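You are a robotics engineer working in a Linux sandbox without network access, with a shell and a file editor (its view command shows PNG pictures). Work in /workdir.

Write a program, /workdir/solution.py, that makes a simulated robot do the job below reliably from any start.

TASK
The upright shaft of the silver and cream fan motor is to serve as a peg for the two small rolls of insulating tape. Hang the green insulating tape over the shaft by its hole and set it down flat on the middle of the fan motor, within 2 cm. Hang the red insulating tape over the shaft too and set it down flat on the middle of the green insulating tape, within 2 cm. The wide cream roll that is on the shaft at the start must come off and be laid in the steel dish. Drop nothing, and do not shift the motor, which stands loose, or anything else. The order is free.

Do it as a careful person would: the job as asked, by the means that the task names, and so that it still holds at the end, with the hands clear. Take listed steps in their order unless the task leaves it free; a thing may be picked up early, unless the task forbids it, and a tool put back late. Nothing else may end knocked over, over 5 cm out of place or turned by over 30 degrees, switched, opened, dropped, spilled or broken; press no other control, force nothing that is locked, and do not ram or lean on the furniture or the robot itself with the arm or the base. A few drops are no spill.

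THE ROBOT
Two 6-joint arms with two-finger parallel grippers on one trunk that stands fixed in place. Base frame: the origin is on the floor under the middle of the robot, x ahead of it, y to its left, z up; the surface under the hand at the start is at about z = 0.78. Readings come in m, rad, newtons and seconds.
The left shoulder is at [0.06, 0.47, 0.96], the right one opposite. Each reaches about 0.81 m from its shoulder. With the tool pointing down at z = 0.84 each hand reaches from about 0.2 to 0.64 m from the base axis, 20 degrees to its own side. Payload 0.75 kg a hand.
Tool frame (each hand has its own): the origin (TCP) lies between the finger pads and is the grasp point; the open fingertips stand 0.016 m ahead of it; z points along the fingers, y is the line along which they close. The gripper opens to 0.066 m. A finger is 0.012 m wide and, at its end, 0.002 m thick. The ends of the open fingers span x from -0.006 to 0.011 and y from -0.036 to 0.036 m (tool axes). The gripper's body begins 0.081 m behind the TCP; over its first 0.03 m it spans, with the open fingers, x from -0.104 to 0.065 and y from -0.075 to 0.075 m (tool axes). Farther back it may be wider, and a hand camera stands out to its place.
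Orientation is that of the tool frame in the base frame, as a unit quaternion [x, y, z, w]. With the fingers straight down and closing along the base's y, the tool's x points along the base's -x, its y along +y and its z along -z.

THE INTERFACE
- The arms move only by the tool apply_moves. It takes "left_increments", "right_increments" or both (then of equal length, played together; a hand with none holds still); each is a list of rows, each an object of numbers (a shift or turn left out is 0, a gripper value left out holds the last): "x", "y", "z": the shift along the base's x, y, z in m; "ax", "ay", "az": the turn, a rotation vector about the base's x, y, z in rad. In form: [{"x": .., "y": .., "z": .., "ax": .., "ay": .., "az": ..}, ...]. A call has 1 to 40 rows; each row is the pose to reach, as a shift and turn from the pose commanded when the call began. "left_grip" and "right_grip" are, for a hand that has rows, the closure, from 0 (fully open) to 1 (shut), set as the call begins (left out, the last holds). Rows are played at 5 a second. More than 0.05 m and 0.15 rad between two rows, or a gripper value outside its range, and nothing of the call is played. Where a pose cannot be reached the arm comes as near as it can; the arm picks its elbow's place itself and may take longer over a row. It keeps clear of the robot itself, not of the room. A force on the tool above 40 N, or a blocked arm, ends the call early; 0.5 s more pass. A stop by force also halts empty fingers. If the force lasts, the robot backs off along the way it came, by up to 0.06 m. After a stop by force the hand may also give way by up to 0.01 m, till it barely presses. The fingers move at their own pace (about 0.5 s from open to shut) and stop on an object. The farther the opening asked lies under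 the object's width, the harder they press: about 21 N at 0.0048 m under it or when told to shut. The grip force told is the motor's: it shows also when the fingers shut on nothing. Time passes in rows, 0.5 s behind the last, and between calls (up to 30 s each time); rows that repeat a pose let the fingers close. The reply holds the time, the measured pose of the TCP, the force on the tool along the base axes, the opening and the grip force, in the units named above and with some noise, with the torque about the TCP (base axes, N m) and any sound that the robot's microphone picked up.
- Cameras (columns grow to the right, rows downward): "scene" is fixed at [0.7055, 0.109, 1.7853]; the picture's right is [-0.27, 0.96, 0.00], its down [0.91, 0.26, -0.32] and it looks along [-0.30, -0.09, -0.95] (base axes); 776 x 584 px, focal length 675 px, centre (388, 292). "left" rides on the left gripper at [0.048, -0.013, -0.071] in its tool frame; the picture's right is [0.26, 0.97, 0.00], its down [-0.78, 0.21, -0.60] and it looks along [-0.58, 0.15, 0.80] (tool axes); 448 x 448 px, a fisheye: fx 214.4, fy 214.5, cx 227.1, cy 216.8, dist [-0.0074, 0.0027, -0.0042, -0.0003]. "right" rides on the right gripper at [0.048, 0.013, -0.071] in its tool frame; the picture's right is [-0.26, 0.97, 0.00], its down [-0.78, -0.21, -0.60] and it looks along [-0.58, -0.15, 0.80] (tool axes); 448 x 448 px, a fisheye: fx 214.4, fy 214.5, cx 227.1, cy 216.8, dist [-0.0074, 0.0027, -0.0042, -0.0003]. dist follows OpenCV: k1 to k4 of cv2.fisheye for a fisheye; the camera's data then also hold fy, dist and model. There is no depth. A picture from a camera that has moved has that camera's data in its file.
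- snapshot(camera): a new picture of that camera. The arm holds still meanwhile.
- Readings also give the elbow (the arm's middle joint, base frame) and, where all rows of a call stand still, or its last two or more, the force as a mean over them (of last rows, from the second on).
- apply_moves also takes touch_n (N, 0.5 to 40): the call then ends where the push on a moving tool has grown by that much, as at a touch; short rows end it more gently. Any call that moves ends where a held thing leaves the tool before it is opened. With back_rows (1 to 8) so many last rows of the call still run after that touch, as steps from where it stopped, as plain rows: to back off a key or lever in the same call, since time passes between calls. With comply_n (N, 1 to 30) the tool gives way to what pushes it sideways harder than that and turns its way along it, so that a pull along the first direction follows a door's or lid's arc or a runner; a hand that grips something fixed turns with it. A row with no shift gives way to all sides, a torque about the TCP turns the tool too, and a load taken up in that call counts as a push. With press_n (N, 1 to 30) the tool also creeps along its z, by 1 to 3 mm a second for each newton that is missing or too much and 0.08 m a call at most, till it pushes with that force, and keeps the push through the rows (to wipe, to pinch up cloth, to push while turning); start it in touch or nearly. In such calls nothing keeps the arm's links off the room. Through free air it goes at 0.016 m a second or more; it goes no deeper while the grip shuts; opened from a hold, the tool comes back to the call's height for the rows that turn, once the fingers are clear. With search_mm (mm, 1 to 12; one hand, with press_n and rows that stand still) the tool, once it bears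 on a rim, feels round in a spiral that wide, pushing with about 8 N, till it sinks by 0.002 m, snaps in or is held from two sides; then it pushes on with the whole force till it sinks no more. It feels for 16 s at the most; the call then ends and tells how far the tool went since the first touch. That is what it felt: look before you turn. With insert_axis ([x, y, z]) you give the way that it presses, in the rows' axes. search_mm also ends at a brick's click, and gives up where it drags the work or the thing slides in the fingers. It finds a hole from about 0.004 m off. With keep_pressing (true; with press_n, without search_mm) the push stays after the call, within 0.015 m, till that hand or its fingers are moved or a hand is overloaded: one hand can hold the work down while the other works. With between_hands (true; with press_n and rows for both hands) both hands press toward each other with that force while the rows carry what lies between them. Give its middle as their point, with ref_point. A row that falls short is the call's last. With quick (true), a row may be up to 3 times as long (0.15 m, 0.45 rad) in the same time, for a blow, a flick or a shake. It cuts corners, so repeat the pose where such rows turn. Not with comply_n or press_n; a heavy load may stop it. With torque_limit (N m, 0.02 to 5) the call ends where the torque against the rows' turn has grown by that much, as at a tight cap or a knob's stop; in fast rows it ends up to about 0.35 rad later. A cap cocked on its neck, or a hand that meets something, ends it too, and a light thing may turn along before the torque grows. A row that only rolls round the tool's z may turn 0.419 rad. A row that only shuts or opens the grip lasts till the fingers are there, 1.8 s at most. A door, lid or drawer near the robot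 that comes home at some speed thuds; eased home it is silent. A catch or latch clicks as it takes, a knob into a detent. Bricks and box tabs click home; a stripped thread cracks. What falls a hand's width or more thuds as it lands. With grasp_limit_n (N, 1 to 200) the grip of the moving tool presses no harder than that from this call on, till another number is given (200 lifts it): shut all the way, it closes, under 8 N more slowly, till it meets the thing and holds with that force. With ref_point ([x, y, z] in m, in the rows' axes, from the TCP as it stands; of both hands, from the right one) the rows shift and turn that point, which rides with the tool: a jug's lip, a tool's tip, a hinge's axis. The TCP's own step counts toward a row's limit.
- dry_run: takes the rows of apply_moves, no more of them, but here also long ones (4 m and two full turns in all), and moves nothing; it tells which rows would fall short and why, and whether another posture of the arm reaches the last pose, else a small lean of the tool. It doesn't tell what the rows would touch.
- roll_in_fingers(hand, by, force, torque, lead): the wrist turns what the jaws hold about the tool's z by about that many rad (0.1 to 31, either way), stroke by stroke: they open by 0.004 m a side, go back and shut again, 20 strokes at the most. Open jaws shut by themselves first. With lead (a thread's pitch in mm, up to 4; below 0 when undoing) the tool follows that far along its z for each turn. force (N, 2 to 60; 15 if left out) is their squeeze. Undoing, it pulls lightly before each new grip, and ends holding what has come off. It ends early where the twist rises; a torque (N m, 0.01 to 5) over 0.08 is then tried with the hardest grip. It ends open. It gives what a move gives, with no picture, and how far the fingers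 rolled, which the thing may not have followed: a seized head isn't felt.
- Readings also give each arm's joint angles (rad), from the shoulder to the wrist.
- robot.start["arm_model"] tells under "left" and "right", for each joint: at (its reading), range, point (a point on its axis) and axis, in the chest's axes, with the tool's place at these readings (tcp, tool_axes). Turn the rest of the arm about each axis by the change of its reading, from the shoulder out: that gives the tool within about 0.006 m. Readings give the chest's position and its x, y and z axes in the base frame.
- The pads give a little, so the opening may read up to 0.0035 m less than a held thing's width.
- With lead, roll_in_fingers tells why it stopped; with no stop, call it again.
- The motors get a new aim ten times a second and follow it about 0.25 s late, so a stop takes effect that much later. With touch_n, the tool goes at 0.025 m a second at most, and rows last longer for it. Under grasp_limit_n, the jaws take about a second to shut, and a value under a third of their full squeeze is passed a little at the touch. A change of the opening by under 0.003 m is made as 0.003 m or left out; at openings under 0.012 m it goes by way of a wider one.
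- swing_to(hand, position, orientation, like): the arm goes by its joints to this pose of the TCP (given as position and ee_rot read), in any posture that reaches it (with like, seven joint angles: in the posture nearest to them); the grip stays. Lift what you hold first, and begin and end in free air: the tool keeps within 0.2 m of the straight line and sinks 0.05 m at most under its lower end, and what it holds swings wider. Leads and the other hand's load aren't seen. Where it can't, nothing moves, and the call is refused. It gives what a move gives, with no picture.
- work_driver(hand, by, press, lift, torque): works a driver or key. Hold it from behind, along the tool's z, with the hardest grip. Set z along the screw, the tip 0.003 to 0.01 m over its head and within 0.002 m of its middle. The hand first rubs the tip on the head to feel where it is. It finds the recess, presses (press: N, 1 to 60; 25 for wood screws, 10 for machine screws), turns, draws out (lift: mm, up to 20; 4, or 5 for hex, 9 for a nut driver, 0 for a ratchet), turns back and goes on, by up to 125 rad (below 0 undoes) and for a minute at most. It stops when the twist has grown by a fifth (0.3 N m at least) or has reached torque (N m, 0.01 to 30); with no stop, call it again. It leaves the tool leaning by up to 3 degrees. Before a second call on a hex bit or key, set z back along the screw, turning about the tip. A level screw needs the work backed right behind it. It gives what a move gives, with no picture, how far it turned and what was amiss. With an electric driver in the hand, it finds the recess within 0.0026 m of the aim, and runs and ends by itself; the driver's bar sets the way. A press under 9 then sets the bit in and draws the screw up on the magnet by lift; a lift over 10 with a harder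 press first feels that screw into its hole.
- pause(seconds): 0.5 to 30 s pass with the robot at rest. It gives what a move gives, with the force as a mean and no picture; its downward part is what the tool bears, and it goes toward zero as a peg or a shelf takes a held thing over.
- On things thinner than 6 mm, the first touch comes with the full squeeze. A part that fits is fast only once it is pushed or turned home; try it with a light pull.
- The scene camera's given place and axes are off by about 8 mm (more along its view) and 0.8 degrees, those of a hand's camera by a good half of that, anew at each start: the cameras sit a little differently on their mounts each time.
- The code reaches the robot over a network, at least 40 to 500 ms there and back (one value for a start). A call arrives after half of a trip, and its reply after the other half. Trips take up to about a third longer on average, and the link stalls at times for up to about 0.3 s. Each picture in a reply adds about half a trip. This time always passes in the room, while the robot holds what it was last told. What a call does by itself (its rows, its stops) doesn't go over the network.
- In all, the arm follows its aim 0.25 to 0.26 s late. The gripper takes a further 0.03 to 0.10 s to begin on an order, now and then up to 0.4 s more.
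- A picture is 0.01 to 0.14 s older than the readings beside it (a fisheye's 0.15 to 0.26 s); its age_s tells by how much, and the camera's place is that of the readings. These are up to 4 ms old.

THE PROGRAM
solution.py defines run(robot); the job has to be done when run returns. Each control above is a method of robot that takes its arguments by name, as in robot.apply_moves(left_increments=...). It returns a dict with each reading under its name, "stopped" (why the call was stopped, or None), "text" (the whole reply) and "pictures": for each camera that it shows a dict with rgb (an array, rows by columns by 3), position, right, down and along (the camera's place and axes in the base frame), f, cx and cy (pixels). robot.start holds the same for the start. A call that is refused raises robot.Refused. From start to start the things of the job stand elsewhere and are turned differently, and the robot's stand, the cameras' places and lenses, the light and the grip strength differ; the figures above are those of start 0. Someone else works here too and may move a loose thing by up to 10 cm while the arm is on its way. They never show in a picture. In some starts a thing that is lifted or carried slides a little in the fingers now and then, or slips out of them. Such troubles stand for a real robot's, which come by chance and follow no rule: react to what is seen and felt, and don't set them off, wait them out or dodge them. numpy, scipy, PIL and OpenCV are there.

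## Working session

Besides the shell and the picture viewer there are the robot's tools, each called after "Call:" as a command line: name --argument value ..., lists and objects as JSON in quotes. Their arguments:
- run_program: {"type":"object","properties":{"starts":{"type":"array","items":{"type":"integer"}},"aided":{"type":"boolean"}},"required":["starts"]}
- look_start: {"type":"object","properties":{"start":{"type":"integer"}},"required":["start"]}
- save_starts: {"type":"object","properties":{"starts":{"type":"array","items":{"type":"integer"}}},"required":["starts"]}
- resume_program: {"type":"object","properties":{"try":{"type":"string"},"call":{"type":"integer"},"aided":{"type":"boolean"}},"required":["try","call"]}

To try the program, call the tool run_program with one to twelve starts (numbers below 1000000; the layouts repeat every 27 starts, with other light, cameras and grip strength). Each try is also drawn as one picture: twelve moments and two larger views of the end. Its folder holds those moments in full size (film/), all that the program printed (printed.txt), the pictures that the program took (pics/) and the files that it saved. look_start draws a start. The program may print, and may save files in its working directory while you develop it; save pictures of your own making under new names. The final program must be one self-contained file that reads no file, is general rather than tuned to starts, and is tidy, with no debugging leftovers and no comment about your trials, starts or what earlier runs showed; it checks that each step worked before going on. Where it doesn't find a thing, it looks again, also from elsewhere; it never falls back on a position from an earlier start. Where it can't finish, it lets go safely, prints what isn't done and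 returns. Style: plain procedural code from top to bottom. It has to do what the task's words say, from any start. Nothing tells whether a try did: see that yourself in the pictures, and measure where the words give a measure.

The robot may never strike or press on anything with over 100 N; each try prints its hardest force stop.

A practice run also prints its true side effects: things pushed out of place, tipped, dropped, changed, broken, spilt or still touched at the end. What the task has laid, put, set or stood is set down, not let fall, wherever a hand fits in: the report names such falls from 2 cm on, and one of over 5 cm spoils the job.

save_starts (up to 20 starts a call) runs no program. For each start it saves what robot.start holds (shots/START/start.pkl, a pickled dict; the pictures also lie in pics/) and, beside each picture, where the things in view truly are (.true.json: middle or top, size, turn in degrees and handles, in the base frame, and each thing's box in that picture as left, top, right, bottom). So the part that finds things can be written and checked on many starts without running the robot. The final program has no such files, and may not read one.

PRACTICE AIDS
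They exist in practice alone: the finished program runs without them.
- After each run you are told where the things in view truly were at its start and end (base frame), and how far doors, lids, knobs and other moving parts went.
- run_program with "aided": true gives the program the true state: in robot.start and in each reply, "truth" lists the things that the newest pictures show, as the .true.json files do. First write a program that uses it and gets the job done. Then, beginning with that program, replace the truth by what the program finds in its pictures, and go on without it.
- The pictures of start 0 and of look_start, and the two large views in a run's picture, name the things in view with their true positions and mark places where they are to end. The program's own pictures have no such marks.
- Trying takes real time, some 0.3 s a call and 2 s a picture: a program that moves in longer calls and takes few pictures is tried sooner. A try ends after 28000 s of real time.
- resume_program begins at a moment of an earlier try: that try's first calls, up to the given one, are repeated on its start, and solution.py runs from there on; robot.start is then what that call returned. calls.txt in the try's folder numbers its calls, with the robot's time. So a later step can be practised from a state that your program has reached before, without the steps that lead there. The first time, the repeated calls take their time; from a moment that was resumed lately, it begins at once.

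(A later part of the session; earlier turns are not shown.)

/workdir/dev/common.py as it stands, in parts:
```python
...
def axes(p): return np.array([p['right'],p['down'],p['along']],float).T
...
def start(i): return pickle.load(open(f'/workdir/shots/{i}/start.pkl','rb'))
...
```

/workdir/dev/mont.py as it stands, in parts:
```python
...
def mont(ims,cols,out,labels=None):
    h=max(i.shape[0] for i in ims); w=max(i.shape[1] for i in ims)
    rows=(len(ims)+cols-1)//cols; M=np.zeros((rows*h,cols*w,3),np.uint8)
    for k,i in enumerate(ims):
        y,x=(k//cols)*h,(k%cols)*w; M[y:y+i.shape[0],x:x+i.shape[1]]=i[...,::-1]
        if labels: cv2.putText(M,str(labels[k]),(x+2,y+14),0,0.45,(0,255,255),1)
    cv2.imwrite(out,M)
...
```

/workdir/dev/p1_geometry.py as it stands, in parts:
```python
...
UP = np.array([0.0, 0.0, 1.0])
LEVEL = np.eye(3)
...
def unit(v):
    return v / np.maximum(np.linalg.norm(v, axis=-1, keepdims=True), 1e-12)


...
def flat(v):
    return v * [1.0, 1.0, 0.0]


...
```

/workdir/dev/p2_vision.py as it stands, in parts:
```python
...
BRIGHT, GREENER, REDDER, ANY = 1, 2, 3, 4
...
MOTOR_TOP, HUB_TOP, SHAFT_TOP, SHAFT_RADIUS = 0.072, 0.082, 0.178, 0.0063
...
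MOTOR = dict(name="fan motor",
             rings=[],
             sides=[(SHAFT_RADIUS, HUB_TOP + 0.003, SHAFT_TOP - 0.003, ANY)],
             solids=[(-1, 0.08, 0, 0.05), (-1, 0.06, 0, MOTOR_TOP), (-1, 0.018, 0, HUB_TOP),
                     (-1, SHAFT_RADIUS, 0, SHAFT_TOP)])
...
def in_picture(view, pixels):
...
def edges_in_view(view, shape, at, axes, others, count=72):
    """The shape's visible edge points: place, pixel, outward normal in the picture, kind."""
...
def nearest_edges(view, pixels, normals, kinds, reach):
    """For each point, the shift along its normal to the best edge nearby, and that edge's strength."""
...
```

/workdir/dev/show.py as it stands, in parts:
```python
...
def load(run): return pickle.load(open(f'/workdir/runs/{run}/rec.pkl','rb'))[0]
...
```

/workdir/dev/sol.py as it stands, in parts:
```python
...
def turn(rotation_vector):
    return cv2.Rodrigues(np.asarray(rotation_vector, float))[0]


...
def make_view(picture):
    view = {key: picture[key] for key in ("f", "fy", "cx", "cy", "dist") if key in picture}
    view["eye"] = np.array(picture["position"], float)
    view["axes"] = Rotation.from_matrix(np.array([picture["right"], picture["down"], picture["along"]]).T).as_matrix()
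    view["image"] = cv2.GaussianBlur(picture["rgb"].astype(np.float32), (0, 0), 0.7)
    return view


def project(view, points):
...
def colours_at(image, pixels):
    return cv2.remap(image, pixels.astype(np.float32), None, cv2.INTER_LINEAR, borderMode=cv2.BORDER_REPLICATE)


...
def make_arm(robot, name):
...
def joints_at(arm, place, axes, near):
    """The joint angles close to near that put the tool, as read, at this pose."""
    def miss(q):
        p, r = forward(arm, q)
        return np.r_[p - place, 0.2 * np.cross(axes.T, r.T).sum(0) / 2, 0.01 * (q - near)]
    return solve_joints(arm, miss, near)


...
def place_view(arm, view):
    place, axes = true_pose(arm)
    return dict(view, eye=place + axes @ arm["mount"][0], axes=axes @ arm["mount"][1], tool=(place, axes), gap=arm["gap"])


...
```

```bash
cd /workdir; cat runs/006_start0/log.txt; ls runs/006_start0/pics
```

```text
   2    2.7   truth [('mask', [0.45, 0.05, 0.864], 0), ('insu', [0.425, -0.264, 0.789], 0), ('insu', [0.5, -0.122, 0.789], 0)]
   2    2.7 mount True [-2.7  0.7 -0.8] [ 0.  -0.1 -0. ]
   4    6.9   truth [('mask', [0.45, 0.05, 0.864], 0), ('insu', [0.425, -0.264, 0.789], 0), ('insu', [0.5, -0.122, 0.789], 0)]
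   4    6.9 mount True [-4.1 -5.5  2.1] [ 0.1  0.1 -0. ]
   5    6.9   truth [('mask', [0.45, 0.05, 0.864], 0), ('insu', [0.425, -0.264, 0.789], 0), ('insu', [0.5, -0.122, 0.789], 0)]
   5    6.9   #0 scene cream roll m0.81 at [464.1  54.7 861.5] tilt [0.  0.4] sd [0.8 0.4 2.6 0.9 0.8]
   5    6.9   #1 scene steel dish m0.79 at [637.1 305.  803.7] tilt [ 0.2 -1. ] sd [0.5 0.7 2.4 0.6 0.8]
   6   17.3 move l [436.8 125.8 992. ] miss [ 0.2  1.  -1.6] [ 0.  -0.3] n 1 q [0.74, 0.16, 1.69, -0.0, 0.68, -0.0]
   7   19.1 gap 0.036 -> 0.036
   8   19.1   truth [('mask', [0.45, 0.05, 0.864], 0), ('insu', [0.425, -0.264, 0.789], 0), ('insu', [0.5, -0.122, 0.789], 0)]
   8   19.1   #2 find cream roll m0.80 at [445.3  70.4 834.9] tilt [ 5.3 -1.9] sd [0.3 0.4 0.5 0.7 0.5] d [-18.7  15.7 -17.1] tool [ 56.4 -36.1 160. ]
   8   19.1      offsets [-0.1  0.  -1.  -1.5 -3.9 -0.8] -> [471.9  57.5 853.3] [ 0.4 -0.1]
   9   23.1 move l [483.9 113.7 938.3] miss [-1.3  0.2 -0.1] [-0.   0.3] n 1 q [0.7, 0.35, 1.62, 0.03, 0.64, 0.01]
  10   23.1   truth [('mask', [0.45, 0.05, 0.864], 0), ('insu', [0.425, -0.264, 0.789], 0), ('insu', [0.5, -0.122, 0.789], 0)]
  10   23.1   #3 find cream roll m0.89 at [472.3  55.8 854.4] tilt [ 0.7 -0.5] sd [0.2 0.2 0.2 0.3 0.3] d [ 0.4 -1.6  1. ] tool [ 29.6 -50.1  92.6]
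  10   23.1      offsets [ 0.3  1.  -1.8 -1.5 -4.7 -1.1] -> [474.5  49.3 852.2] [ 0.1 -0.2]
  11   25.8 move l [497.2  94.3 897.2] miss [ 1.8 -0.   0.7] [-0.3 -0.1] n 1 q [0.7, 0.46, 1.57, 0.03, 0.59, 0.01]
  12   25.8   truth [('mask', [0.45, 0.05, 0.864], 0), ('insu', [0.425, -0.264, 0.789], 0), ('insu', [0.5, -0.122, 0.789], 0)]
  12   25.8   #4 find cream roll m0.93 at [474.1  48.7 851.8] tilt [ 0.3 -0.2] sd [0.1 0.2 0.1 0.2 0.2] d [-0.4 -0.6 -0.3] tool [ 22.2 -49.9  50.9]
  12   25.8      offsets [ 0.3  1.1 -2.  -1.5 -4.8 -1.1] -> [474.8  47.2 852.1] [ 0.1 -0.1]
  14   29.6 move l [501.7  88.8 872.1] miss [ 0.5  0.  -0.6] [0.1 0.1] n 2 q [0.71, 0.52, 1.57, 0.02, 0.55, 0.03]
  15   29.6   truth [('mask', [0.45, 0.05, 0.864], 0), ('insu', [0.425, -0.264, 0.789], 0), ('insu', [0.5, -0.122, 0.789], 0)]
  15   29.6   #5 find cream roll m0.88 at [474.9  47.5 851.8] tilt [ 0.1 -0.2] sd [0.1 0.1 0.1 0.2 0.1] d [ 0.1  0.3 -0.3] tool [ 11.4 -48.4  27. ]
  15   29.6      offsets [ 0.4  1.2 -2.1 -1.5 -4.9 -1.1] -> [474.8  46.3 852. ] [ 0.  -0.1]
  16   32.3 gap 0 -> 0.0172
  17   32.3   truth [('mask', [0.45, 0.053, 0.865], 2), ('insu', [0.425, -0.264, 0.789], 0), ('insu', [0.5, -0.122, 0.789], 0)]
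  17   32.3   #6 find cream roll m0.85 at [474.9  48.3 852.5] tilt [-0.1  2. ] sd [0.1 0.1 0.1 0.2 0.4] d [ 0.1  2.9 -0.3] tool [ 14.  -46.5  25.7]
  18   35.0 move l [474.9  48.3 902.5] miss [ -1.1   0.8 -11.2] [ 0.9 -0.6] n 1 q [0.71, 0.49, 1.46, 0.03, 0.72, -0.03]
  19   35.0   truth [('mask', [0.449, 0.052, 0.904], 1), ('insu', [0.425, -0.264, 0.789], 0), ('insu', [0.5, -0.122, 0.789], 0)]
  19   35.0   #7 find cream roll m0.74 at [473.6  48.4 892. ] tilt [ 0.8 -0.7] sd [0.1 0.1 0.1 0.3 0.2] d [-0.1  0.1  0. ] tool [ 14.1 -46.5  25.6]
  20   38.4 move l [474.9  48.3 987.5] miss [-0.1  1.4  1.4] [-0.2 -0.2] n 1 q [0.71, 0.4, 1.27, 0.03, 0.98, -0.03]
  21   38.4   truth [('mask', [0.451, 0.052, 1.001], 0), ('insu', [0.425, -0.264, 0.789], 0), ('insu', [0.5, -0.122, 0.789], 0)]
  21   38.4   #8 find cream roll m0.81 at [475.   49.1 989.7] tilt [-0.3 -0.3] sd [0.1 0.1 0.1 0.2 0.2] d [-0.  0. -0.] tool [ 14.1 -46.5  25.6]
  22   43.3 move l [608.2 313.2 980. ] miss [-1.1  0.9 -2.4] [ 0.1 -0.1] n 1 q [0.19, 0.33, 1.42, 0.03, 0.9, -0.02]
  23   45.2 move l [608.2 313.2 912. ] miss [ 2.  -0.1  1.3] [-0.2  0.1] n 1 q [0.19, 0.39, 1.55, 0.03, 0.71, -0.03]
  24   45.2   truth [('mask', [0.584, 0.313, 0.925], 2), ('insu', [0.425, -0.264, 0.789], 0), ('insu', [0.5, -0.122, 0.789], 0)]
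  24   45.2   #9 find cream roll m0.77 at [610.4 312.2 914.5] tilt [-0.1  2. ] sd [0.2 0.1 0.1 0.2 0.5] d [ 0.3 -0.7  1.2] tool [ 13.1 -47.1  24.9]
  24   45.2   #10 find steel dish m0.78 at [646.7 303.8 784.3] tilt [-1.2 -0.4] sd [0.7 0.7 2.1 1.  0.9] d [ 9.6 -1.2  2.3] tool [ 55.5 -49.9 153.3]
  24   45.2      offsets [ 0.4  1.3 -2.  -1.2 -4.7 -1.1] -> [644.2 303.  782. ] [-0.8 -0.3]
  25   48.8 move l [644.6 300.3 856. ] miss [ 0.1  0.6 -1.6] [ 0.5 -0.1] n 1 q [0.2, 0.6, 1.39, 0.02, 0.67, -0.08]
  26   48.8   truth [('mask', [0.62, 0.302, 0.869], 1), ('insu', [0.425, -0.264, 0.789], 0), ('insu', [0.5, -0.122, 0.789], 0)]
  26   48.8   #11 find cream roll m0.79 at [644.9 300.5 854.8] tilt [ 0.3 -0.2] sd [0.2 0.1 0.1 0.2 0.2] d [ 0. -0. -0.] tool [ 13.1 -47.1  24.9]
  26   48.8   #12 find steel dish m0.77 at [643.2 302.  782.3] tilt [ 0.2 -0.2] sd [2.1 0.2 1.8 1.3 1. ] d [-1.  -1.   0.4] tool [ 54.5 -50.3  84.2]
  26   48.8      offsets [ 0.4  1.3 -2.  -1.2 -4.7 -1.1] -> [643.4 301.9 782. ] [ 0.2 -0.1]
  28   52.8 move l [643.6 299.2 831. ] miss [-0.4 -0.7 -1.6] [0.1 0.3] n 2 q [0.2, 0.63, 1.43, 0.03, 0.59, -0.08]
  29   52.8   truth [('mask', [0.618, 0.3, 0.845], 1), ('insu', [0.425, -0.264, 0.789], 0), ('insu', [0.5, -0.122, 0.789], 0)]
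  29   52.8   #13 find cream roll m0.74 at [643.3 298.1 829.7] tilt [0.1 0.3] sd [0.2 0.1 0.2 0.2 0.3] d [-0.  -0.  -0.1] tool [ 13.1 -47.1  25. ]
  29   52.8   #14 find steel dish m0.80 at [645.5 302.5 779. ] tilt [-0.5  0.2] sd [1.4 0.3 1.2 0.7 0.6] d [ 2.1  0.6 -3.1] tool [ 40.6 -44.9  67.8]
  29   52.8      offsets [ 0.5  0.9 -1.7 -1.2 -4.6 -1.1] -> [644.3 302.6 781.5] [-0.5  0.2]
  33   59.3 move l [644.5 300.  803.5] miss [-0.  -0.  -0.8] [-0.2 -0.1] n 4 q [0.2, 0.68, 1.44, 0.02, 0.52, -0.08]
  34   59.3   truth [('mask', [0.621, 0.3, 0.817], 1), ('insu', [0.425, -0.264, 0.789], 0), ('insu', [0.5, -0.122, 0.789], 0)]
  34   59.3   #15 find cream roll m0.85 at [644.6 299.1 803.2] tilt [-0.  -0.1] sd [0.2 0.1 0.2 0.2 0.2] d [-0.  -0.1 -0.1] tool [ 13.2 -47.2  25.1]
  34   59.3   #16 find steel dish m0.61 at [644.2 302.2 781.9] tilt [0.  0.8] sd [1.4 0.2 0.5 0.8 0.5] d [-0.1 -0.5  0.4] tool [ 26.1 -45.7  42.1]
  34   59.3      offsets [ 0.5  0.8 -1.6 -1.4 -4.6 -1.4] -> [643.6 302.6 782. ] [-0.   0.5]
  35   61.9 move l [643.8 300.  794. ] miss [ 0.7 -2.   2. ] [-0.1  0.3] n 1 q [0.2, 0.69, 1.44, 0.03, 0.51, -0.07]
  36   61.9   truth [('mask', [0.621, 0.299, 0.809], 1), ('insu', [0.425, -0.264, 0.789], 0), ('insu', [0.5, -0.122, 0.789], 0)]
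  36   61.9   #17 find cream roll m0.81 at [644.7 297.5 796.4] tilt [-0.3  0.3] sd [0.2 0.1 0.1 0.2 0.2] d [ 0.2 -0.   0.1] tool [ 13.  -47.2  25.1]
  36   61.9   #18 find steel dish m0.60 at [643.4 302.5 782.1] tilt [0.2 0.4] sd [1.1 0.2 0.4 0.5 0.4] d [-0.2 -0.2  0.2] tool [ 23.3 -43.5  35.6]
  36   61.9      offsets [ 0.5  0.8 -1.6 -1.4 -4.6 -1.6] -> [643.4 302.5 782. ] [0.1 0.2]
  37   65.1 gap 0.024 -> 0.024
  38   67.5 move l [655.5 343.1 877.9] miss [-3.2  0.6 -4.6] [ 0.7 -0.1] n 1 q [0.2, 0.6, 1.41, 0.03, 0.64, -0.07]
  39   67.5   truth [('mask', [0.621, 0.299, 0.808], 0), ('insu', [0.425, -0.264, 0.789], 0), ('insu', [0.5, -0.122, 0.789], 0)]
  40   70.4 move l [652.7 343.4 974.2] miss [-0.5  1.  -1.2] [-0.1 -0.1] n 1 q [0.2, 0.49, 1.25, 0.03, 0.91, -0.08]
  41   73.6 move l [ 420.1  500.  1120.1] miss [-5.7  0.8  9.3] [-1.6 -0.2] n 1 q [-0.1, -0.69, 2.44, 0.06, 0.15, -0.01]
  42   73.6   truth [('mask', [0.621, 0.299, 0.808], 0), ('insu', [0.425, -0.264, 0.789], 0), ('insu', [0.5, -0.122, 0.789], 0)]
  44   80.5 move r [ 415.3   -8.7 1020. ] miss [-0.   0.   0.2] [-0.   0.1] n 2 q [0.91, 0.32, 1.41, 0.0, 0.67, -0.01]
  45   80.5   truth [('mask', [0.621, 0.299, 0.808], 0), ('insu', [0.425, -0.264, 0.789], 0), ('insu', [0.5, -0.122, 0.789], 0)]
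  46   82.6 move r [ 445.8   30.9 1010. ] miss [-1.1  0.4  0.7] [0.1 0.3] n 1 q [0.92, 0.51, 1.15, -0.0, 0.76, -0.0]
  47   82.6   truth [('mask', [0.621, 0.299, 0.808], 0), ('insu', [0.425, -0.264, 0.789], 0), ('insu', [0.5, -0.122, 0.789], 0)]
  48   84.5 move r [464.1  54.7 995. ] miss [-0.6  0.3 -2. ] [-0.1  0.1] n 1 q [0.92, 0.64, 0.98, -0.01, 0.79, 0.01]
  49   84.5   truth [('mask', [0.621, 0.299, 0.808], 0), ('insu', [0.425, -0.264, 0.789], 0), ('insu', [0.5, -0.122, 0.789], 0)]
  51   88.0 move r [427.5   7.2 940. ] miss [-0.5 -0.4  0.3] [-0.  -0.1] n 2 q [0.91, 0.46, 1.48, 0.0, 0.47, -0.0]
  52   88.0   truth [('mask', [0.621, 0.299, 0.808], 0), ('insu', [0.425, -0.264, 0.789], 0), ('insu', [0.5, -0.122, 0.789], 0)]
  53   89.7 move r [427.5   7.2 905. ] miss [-0.2 -0.5  0.2] [ 0.  -0.1] n 1 q [0.91, 0.5, 1.52, 0.0, 0.38, 0.0]
  54   89.7   truth [('mask', [0.621, 0.299, 0.808], 0), ('insu', [0.425, -0.264, 0.789], 0), ('insu', [0.5, -0.122, 0.789], 0)]
  54   89.7 cpu 18.054766788000002
000_left.json
000_left.png
000_right.json
000_right.png
000_scene.json
000_scene.png
002_left.json
002_left.png
005_right.json
005_right.png
006_scene.json
006_scene.png
010_left.json
010_left.png
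013_left.json
013_left.png
015_left.json
015_left.png
019_left.json
019_left.png
021_left.json
021_left.png
024_left.json
024_left.png
026_left.json
026_left.png
030_left.json
030_left.png
033_left.json
033_left.png
036_left.json
036_left.png
042_left.json
042_left.png
045_left.json
045_left.png
049_left.json
049_left.png
053_scene.json
053_scene.png
057_right.json
057_right.png
059_right.json
059_right.png
062_right.json
062_right.png
065_right.json
065_right.png
068_right.json
068_right.png
```

View /workdir/runs/006_start0/film.png

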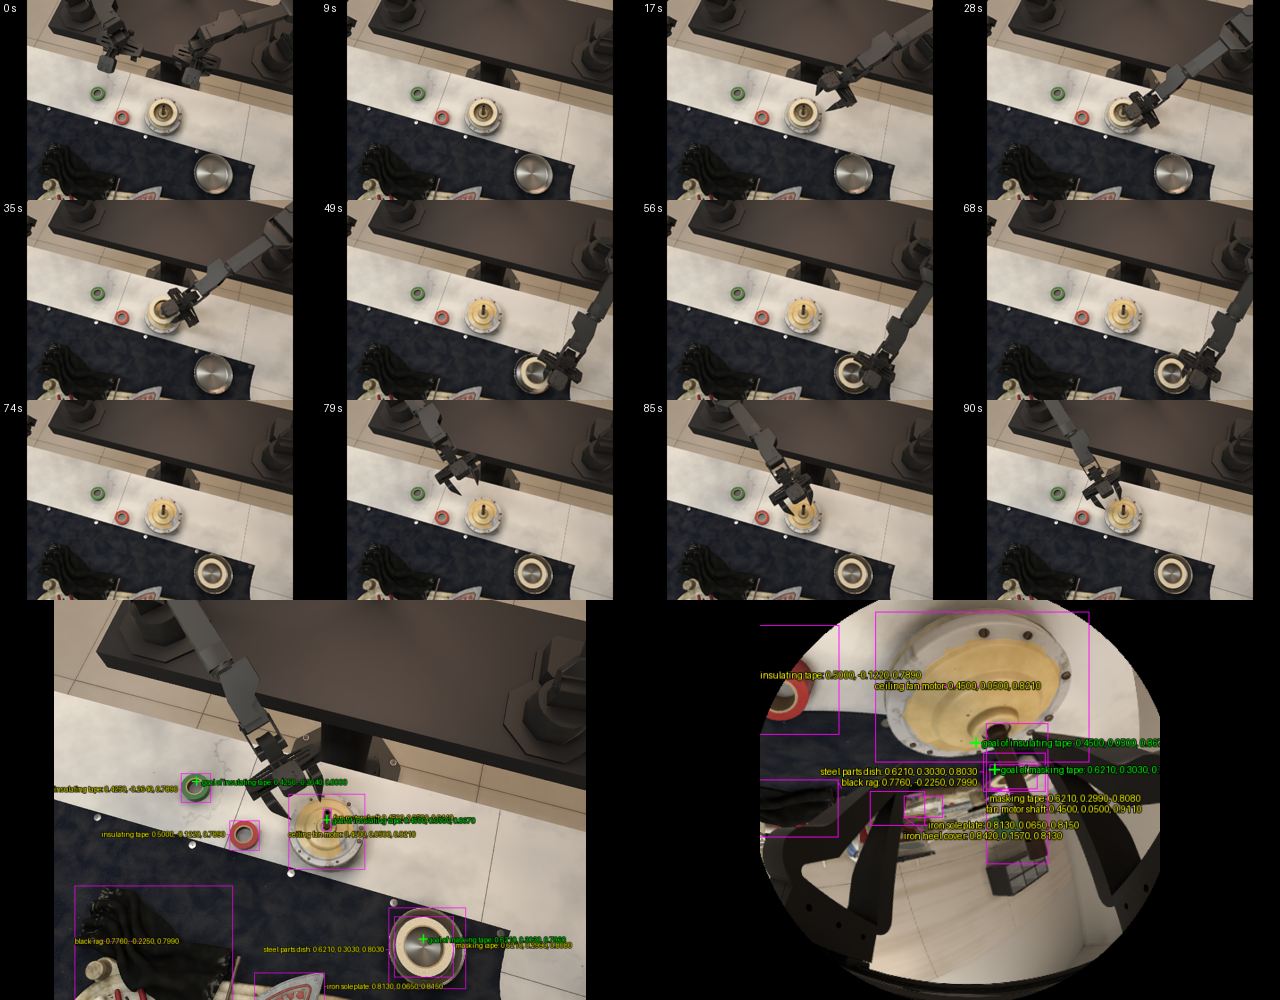

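```bash
cd /workdir; cat dev/mont.py; python -c "
import sys; sys.path.insert(0,'dev')
from mont import mont
import cv2, numpy as np
ims=[cv2.resize(cv2.imread(f'runs/006_start0/pics/{n}_right.png')[...,::-1][0:330,60:390],(660,660),interpolation=cv2.INTER_CUBIC) for n in ['057','059','062','065','068']]
s=cv2.imread('runs/006_start0/pics/053_scene.png')[...,::-1]
ims.append(cv2.resize(s[245:365,370:490],(660,660),interpolation=cv2.INTER_CUBIC))
mont(ims,3,'/tmp/a.png',list('abcdef'))
"; head -20 runs/006_start0/calls.txt
```

```text
import sys,glob,pickle,cv2,numpy as np,os
def mont(ims,cols,out,labels=None):
    h=max(i.shape[0] for i in ims); w=max(i.shape[1] for i in ims)
    rows=(len(ims)+cols-1)//cols; M=np.zeros((rows*h,cols*w,3),np.uint8)
    for k,i in enumerate(ims):
        y,x=(k//cols)*h,(k%cols)*w; M[y:y+i.shape[0],x:x+i.shape[1]]=i[...,::-1]
        if labels: cv2.putText(M,str(labels[k]),(x+2,y+14),0,0.45,(0,255,255),1)
    cv2.imwrite(out,M)
if __name__=='__main__':
    fs=sys.argv[3:]
    mont([pickle.load(open(f,'rb'))['rgb'] for f in fs],int(sys.argv[2]),sys.argv[1],[os.path.basename(f)[:-4] for f in fs])
1 2.7 s swing_to
2 3.0 s snapshot
3 6.9 s swing_to
4 7.2 s snapshot
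5 8.7 s snapshot
6 17.3 s apply_moves
7 19.1 s apply_moves
8 19.4 s snapshot
9 23.1 s apply_moves
10 23.5 s snapshot
11 25.8 s apply_moves
12 26.1 s snapshot
13 28.5 s apply_moves
14 29.6 s apply_moves
15 29.9 s snapshot
16 32.3 s apply_moves
17 32.6 s snapshot
18 35.0 s apply_moves
19 35.3 s snapshot
20 38.4 s apply_moves
```

View /tmp/a.png

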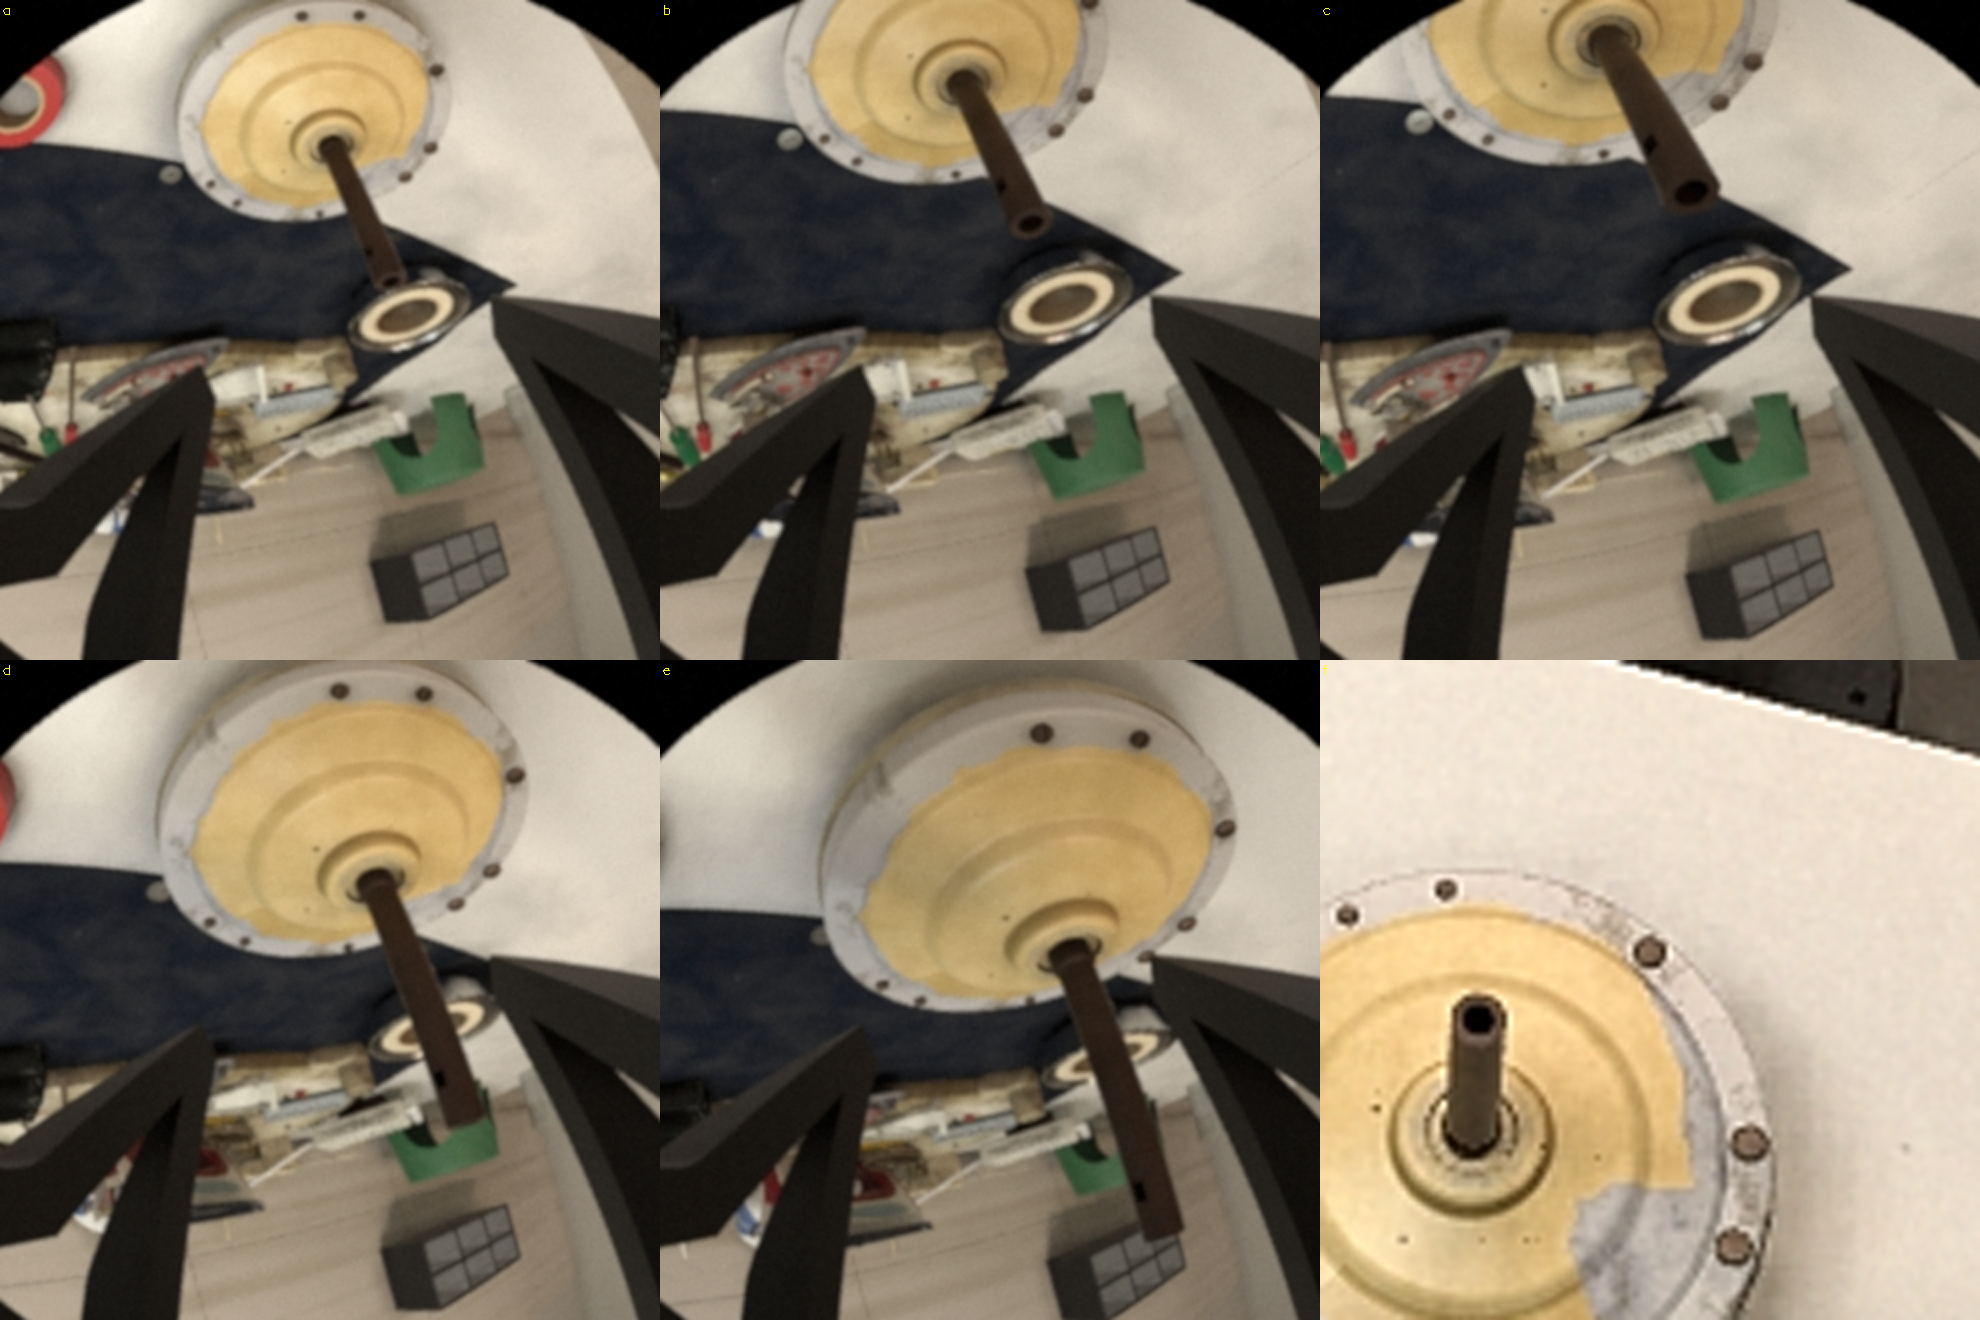

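```bash
cd /workdir; cat runs/006_start0/pics/057_right.json; echo; cat runs/006_start0/pics/053_scene.json; echo; cat dev/common.py; python - <<'E'
import json,glob
for i in range(27):
    t=json.load(open(glob.glob(f'/workdir/shots/{i}/pics/*scene.true.json')[0]))
    t=t if isinstance(t,list) else t.get('things',t)
    print(i,[(o['name'][:12],o.get('yaw',o.get('turn'))) for o in t if 'motor' in o['name']],end=' ')
print([o for o in t if 'motor' in o['name']])
E
```

```text
{"position": [0.3543, -0.0674, 1.049], "right": [-0.6519, 0.7393, 0.1683], "down": [0.27, 0.0189, 0.9627], "along": [0.7086, 0.673, -0.2119], "f": 214.4, "cx": 227.1, "cy": 216.8, "fy": 214.5, "dist": [-0.0074, 0.0027, -0.0042, -0.0003], "model": "fisheye", "age_s": 0.2}
{"position": [0.7055, 0.109, 1.7853], "right": [-0.2723, 0.9622, 0.0], "down": [0.913, 0.2584, -0.3156], "along": [-0.3037, -0.0859, -0.9489], "f": 675.1, "cx": 388.0, "cy": 292.0, "age_s": 0.064}
import numpy as np, cv2, json, pickle
from scipy.spatial.transform import Rotation as Rot
def axes(p): return np.array([p['right'],p['down'],p['along']],float).T
def proj_cam(p,X):
    X=np.asarray(X,float)
    if p.get('model')=='fisheye':
        r=np.hypot(X[...,0],X[...,1]); th=np.arctan2(r,X[...,2]); k=p['dist']; t2=th*th
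        d=th*(1+t2*(k[0]+t2*(k[1]+t2*(k[2]+t2*k[3]))))/np.maximum(r,1e-12)
        return np.stack([p['cx']+p['f']*d*X[...,0],p['cy']+p['fy']*d*X[...,1]],-1)
    return np.stack([p['cx']+p['f']*X[...,0]/X[...,2],p['cy']+p['f']*X[...,1]/X[...,2]],-1)
def proj(p,X): return proj_cam(p,(np.asarray(X,float)-p['position'])@axes(p))
def ray_cam(p,uv):
    uv=np.asarray(uv,float)
    x=(uv[...,0]-p['cx'])/p['f']; y=(uv[...,1]-p['cy'])/p.get('fy',p['f'])
    if p.get('model')=='fisheye':
        d=np.hypot(x,y); th=d.copy(); k=p['dist']
        for _ in range(6):
            t2=th*th; th=d/(1+t2*(k[0]+t2*(k[1]+t2*(k[2]+t2*k[3]))))
        s=np.sin(th)/np.maximum(d,1e-12)
        return np.stack([x*s,y*s,np.cos(th)],-1)
    v=np.stack([x,y,np.ones_like(x)],-1); return v/np.linalg.norm(v,axis=-1,keepdims=True)
def ray(p,uv): return ray_cam(p,uv)@axes(p).T
def onz(p,uv,z):
    d=ray(p,uv); return p['position']+d*((z-p['position'][2])/d[...,2])[...,None]
def start(i): return pickle.load(open(f'/workdir/shots/{i}/start.pkl','rb'))
def truth(i,c='scene'): return json.load(open(f'/workdir/shots/{i}/pics/000_{c}.true.json'))['things']
0 [('ceiling fan ', -90.0), ('fan motor sh', None)] 1 [('ceiling fan ', -90.0), ('fan motor sh', None)] 2 [('ceiling fan ', -90.0), ('fan motor sh', None)] 3 [('ceiling fan ', -90.0), ('fan motor sh', None)] 4 [('ceiling fan ', -90.0), ('fan motor sh', None)] 5 [('ceiling fan ', -90.0), ('fan motor sh', None)] 6 [('ceiling fan ', -90.0), ('fan motor sh', None)] 7 [('ceiling fan ', -90.0), ('fan motor sh', None)] 8 [('ceiling fan ', -90.0), ('fan motor sh', None)] 9 [('ceiling fan ', -90.0), ('fan motor sh', None)] 10 [('ceiling fan ', -90.0), ('fan motor sh', None)] 11 [('ceiling fan ', -90.0), ('fan motor sh', None)] 12 [('ceiling fan ', -90.0), ('fan motor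 sh', None)] 13 [('ceiling fan ', -90.0), ('fan motor sh', None)] 14 [('ceiling fan ', -90.0), ('fan motor sh', None)] 15 [('ceiling fan ', -90.0), ('fan motor sh', None)] 16 [('ceiling fan ', -90.0), ('fan motor sh', None)] 17 [('ceiling fan ', -90.0), ('fan motor sh', None)] 18 [('ceiling fan ', -90.0), ('fan motor sh', None)] 19 [('ceiling fan ', -90.0), ('fan motor sh', None)] 20 [('ceiling fan ', -90.0), ('fan motor sh', None)] 21 [('ceiling fan ', -90.0), ('fan motor sh', None)] 22 [('ceiling fan ', -90.0), ('fan motor sh', None)] 23 [('ceiling fan ', -90.0), ('fan motor sh', None)] 24 [('ceiling fan ', -90.0), ('fan motor sh', None)] 25 [('ceiling fan ', -90.0), ('fan motor sh', None)] 26 [('ceiling fan ', -90.0), ('fan motor sh', None)] [{'name': 'ceiling fan motor', 'centre': [0.5, 0.05, 0.821], 'size': [0.16, 0.16, 0.083], 'yaw': -90.0, 'tilt': 0, 'foot_top_z': [0.78, 0.863], 'box': [296, 257, 394, 353]}, {'name': 'fan motor shaft', 'centre': [0.5, 0.05, 0.911], 'handles': [[0.5, 0.05, 0.93]], 'moves': 'turns', 'axis': [0.0, 0.0, 1.0], 'pivot': [0.5, 0.05, 0.88], 'now': -0.0, 'shut_open': [0.0, 360.0], 'box': [335, 270, 349, 302]}]
```

```bash
cd /workdir; cat > dev/motor_model.py <<'E'
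import sys,json,pickle,cv2,numpy as np
sys.path.insert(0,'/workdir/dev')
import sol, common
from sol import *
from scipy.optimize import least_squares
np.set_printoptions(precision=2,suppress=True,linewidth=200)
class R: start=common.start(0)
arm=make_arm(R,'right')
arm['mount']=(arm['told_mount'][0]+np.array([-4.1,-5.5,2.1])/1000, turn(np.radians([.1,.1,0]))@arm['told_mount'][1])
pics=[]
for n,q in zip(['057','059','062','065','068'],[[0.91,0.32,1.41,0,0.67,0],[0.92,.51,1.15,0,.76,0],[.92,.64,.98,0,.79,0],[.91,.46,1.48,0,.47,0],[.91,.5,1.52,0,.38,0]]):
    p=json.load(open(f'runs/006_start0/pics/{n}_right.json')); p['rgb']=cv2.imread(f'runs/006_start0/pics/{n}_right.png')[...,::-1].copy()
    v=make_view(p); v['rgb']=p['rgb']; axes=v['axes']@arm['told_mount'][1].T
    pics.append((v,joints_at(arm,v['eye']-axes@arm['told_mount'][0],axes,np.array(q))))
def views(off):
    out=[]
    for v,q in pics:
        arm['q']=q; arm['offsets']=off; out.append(place_view(arm,v))
    return out
M=np.array([.45,.05,.78])
# hand-picked points in the enlarged montage: shaft base centre, shaft top centre
pts=[((330,150),(390,281)),((963-660,85),(1030-660,222)),((1608-1320,44),(1693-1320,193)),((375,887-660),(466,1113-660)),((1071-660,957-660),(1163-660,1228-660))]
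px=lambda p:(np.array(p)+0.5)/2-0.5+[60,0]
rollpx=[(408,312),(1063-660,300),(1727-1320,297)]
def res(x):
    V=views(x); r=[]
    for v,(b,t) in zip(V,pts):
        r+=list(project(v,M+[0,0,.082])-px(b)); r+=list(project(v,M+[0,0,.179])-px(t))
    for v,p in zip(V,rollpx): r+=list(project(v,np.array([.621,.299,.821]))-px(p))
    return np.r_[r,x/0.05]
s=least_squares(res,np.zeros(6)); off=s.x
if __name__=='__main__':
    print(np.degrees(off),s.fun)
    from mont import mont
    V=views(off); ims=[]
    g=np.arange(-.09,.09,.0004); X,Y=np.meshgrid(g,-g)
    for v in V:
        ims.append(colours_at(v['rgb'],project(v,M+np.stack([X,Y,0*X+.062],-1))))
    mont(ims,3,'/tmp/a.png')
E
python dev/motor_model.py
```

```text
[-1.58 -1.03  0.91  3.15  1.5   4.01] [ 0.67 -1.49  0.58  0.87 -0.11  0.1   0.55  2.2   0.29 -0.18 -0.39  2.02 -0.11 -2.61 -0.08  3.02 -0.87 -4.09  0.14 -1.83  0.12  0.37  0.17  0.17 -0.4   0.36 -0.55 -0.36  0.32  1.1   0.52  1.4 ]
```

View /tmp/a.png

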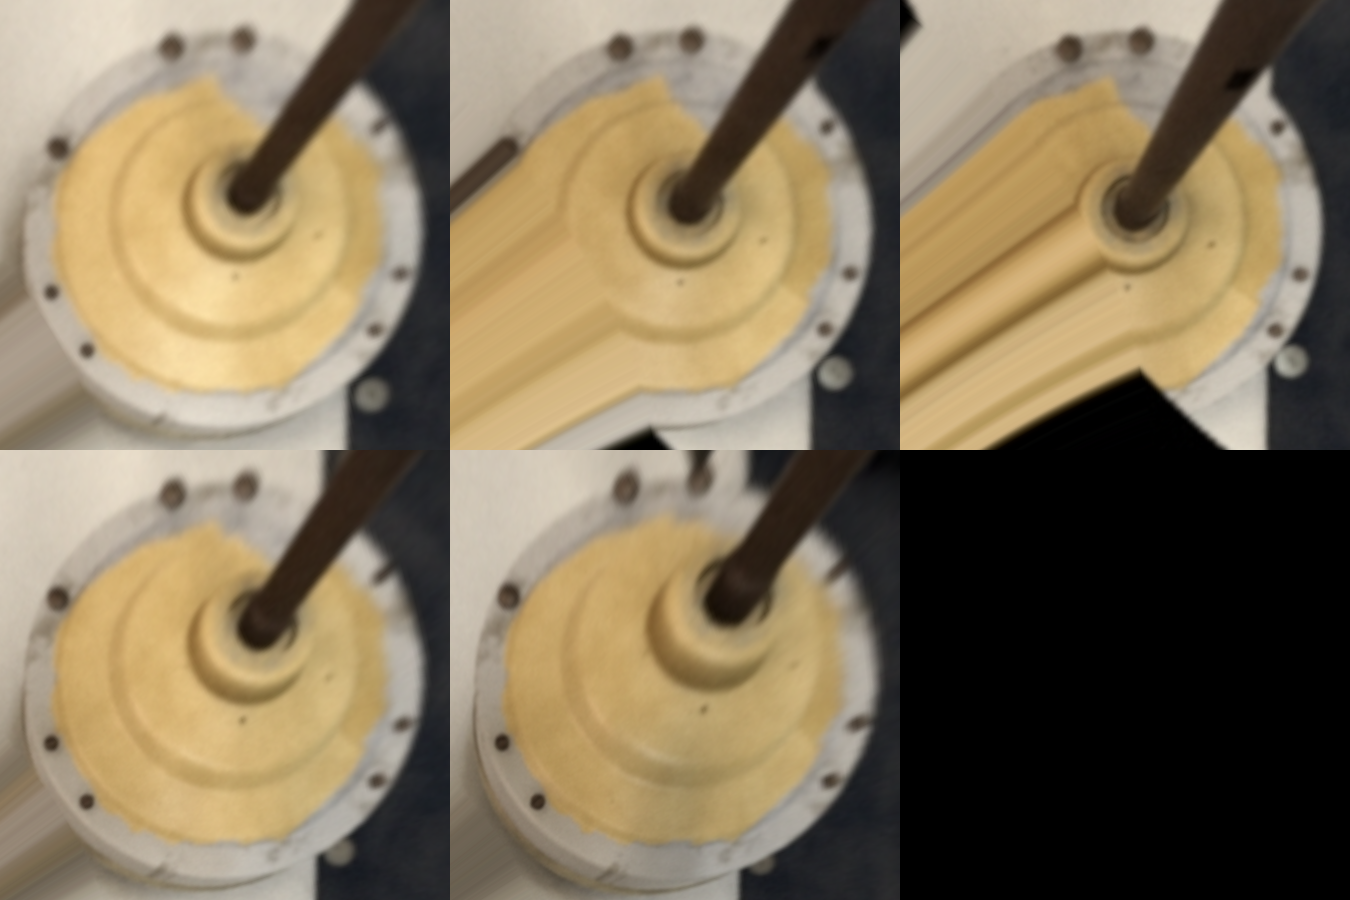

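```bash
cd /workdir; cat > /tmp/mm2.py <<'E'
import sys; sys.path.insert(0,'/workdir/dev')
from motor_model import *
from mont import mont
V=views(off)
# dark dots, in rectified pixel coords per view
dots={0:[(172,47),(244,41),(58,147),(52,292),(87,350),(400,273),(375,329),(378,127),(235,276)],
1:[(620-450,47),(692-450,41),None,None,None,(850-450,273),(825-450,328),(827-450,127),(681-450,282)],
2:[(1070-900,48),(1141-900,41),None,None,None,(1300-900,274),(1275-900,330),(1277-900,127),(1127-900,287)],
3:[(173,494-450),(245,487-450),(58,598-450),(51,743-450),(87,802-450),(403,724-450),(377,781-450),(384,573-450),(242,720-450)],
4:[(626-450,488-450),(699-450,480-450),(508-450,597-450),(502-450,743-450),(537-450,802-450),(858-450,722-450),(830-450,780-450),(836-450,570-450),(703-450,709-450)]}
obs=[]
for i,l in dots.items():
    for k,p in enumerate(l):
        if p: obs.append((i,k,project(V[i],M+[-.09+p[0]*.0004,.09-p[1]*.0004,.062])))
P0=np.array([[-.09+p[0]*.0004,.09-p[1]*.0004,.062] for p in dots[0]])
def VV(x):
    out=[]
    for (v,q),d in zip(pics,x[6:36].reshape(5,6)):
        arm['q']=q; arm['offsets']=x[:6]+d; out.append(place_view(arm,v))
    return out
# shaft sides & flange edge points
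V0=V
def meas(V,c):
    E=[]
    for i,v in enumerate(V):
        sh=dict(rings=[(0.08,0.058,1,1,ANY,0)],sides=[(SHAFT_RADIUS,0.087,0.175,-BRIGHT)],solids=MOTOR['solids'][1:])
        P,uv,n,K=edges_in_view(v,sh,M+c,LEVEL,())
        ok=in_picture(v,uv); P,uv,n,K=P[ok],uv[ok],n[ok],K[ok]
        s,st=nearest_edges(v,uv,n,K,3)
        for p,u,nn,k,ss,t in zip(P,uv,n,K,s,st):
            if t>25: E.append((i,p-M-c,u+ss*nn,nn,k))
    return E
def res(x,E):
    V=VV(x); P=x[36:63].reshape(9,3); rf,zf,rs=x[63:66]; r=[]
    for i,k,u in obs: r+=list((project(V[i],M+P[k])-u)/0.4)
    for i,p,u,n,k in E:
        rad=unit(flat(p)); p2=rad*rf+zf*UP if k==ANY else rad*rs+p[2]*UP
        r.append((project(V[i],M+p2)-u)@n/0.6)
    for v,p in zip(V,rollpx): r+=list(project(v,np.array([.621,.299,.821]))-px(p))
    return np.r_[r,x[:6]/0.05,x[6:36]/0.001,(P[8,2]-0.072)/0.0003,(rf-0.08)/0.0005]
x=np.r_[off,np.zeros(30),P0.ravel(),.08,.058,.0063]
for it in range(3):
    E=meas(VV(x),np.zeros(3)); s=least_squares(res,x,args=(E,),loss='soft_l1',x_scale=0.001,max_nfev=15); x=s.x
    print(np.degrees(x[:6]),x[63:66]*1000,np.sqrt(np.mean(s.fun**2)))
P=x[36:63].reshape(9,3); print(np.c_[P*1000,np.hypot(P[:,0],P[:,1])*1000,np.degrees(np.arctan2(P[:,1],P[:,0]))])
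V=VV(x); pickle.dump(V,open('/tmp/motorV.pkl','wb'))
E
python /tmp/mm2.py
cat > /tmp/mm3.py <<'E'
import sys; sys.path.insert(0,'/workdir/dev')
from motor_model import *
from mont import mont
V=pickle.load(open('/tmp/motorV.pkl','rb'))
# meridian sections: for each view, image colour at (r,z) on the near side, averaged over a sector
r=np.arange(0,.09,.0002); z=np.arange(.1,.03,-.0002); Rr,Z=np.meshgrid(r,z); ims=[]
for v in [V[0],V[3],V[4]]:
    a0=np.arctan2(*(v['eye']-M)[1::-1])
    for da in (0,1.0,-1.0):
        acc=0
        for a in a0+da+np.linspace(-.25,.25,15): acc=acc+colours_at(v['image'],project(v,M+np.stack([Rr*np.cos(a),Rr*np.sin(a),Z],-1)))
        im=np.clip((acc/15-60)*1.5,0,255).astype(np.uint8).copy()
        for k in range(0,90,10): im[:,k*5:k*5+1][::4]=0
        for k in range(0,70,10): im[k*5:k*5+1,::4]=0
        ims.append(im)
mont(ims,3,'/tmp/a.png')
E
python /tmp/mm3.py
```

```text
[-1.55 -0.24  0.07  3.05  1.96  4.38] [79.5  57.48  6.36] 1.0350990880490694
[-1.55 -0.17 -0.12  3.04  2.14  4.38] [79.41 58.02  6.34] 0.7566950434732044
[-1.55 -0.16 -0.12  3.04  2.12  4.38] [79.38 58.06  6.35] 0.7933276534029958
[[ -21.12   70.25   61.1    73.36  106.73]
 [   6.94   72.5    61.19   72.83   84.53]
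 [ -66.08   33.12   58.37   73.91  153.38]
 [ -68.77  -25.1    58.72   73.21 -159.95]
 [ -54.6   -48.38   58.16   72.95 -138.46]
 [  69.96  -19.05   59.68   72.5   -15.24]
 [  60.43  -40.99   58.96   73.02  -34.15]
 [  60.55   38.72   60.49   71.87   32.6 ]
 [  -1.13  -25.89   72.18   25.92  -92.5 ]]
```

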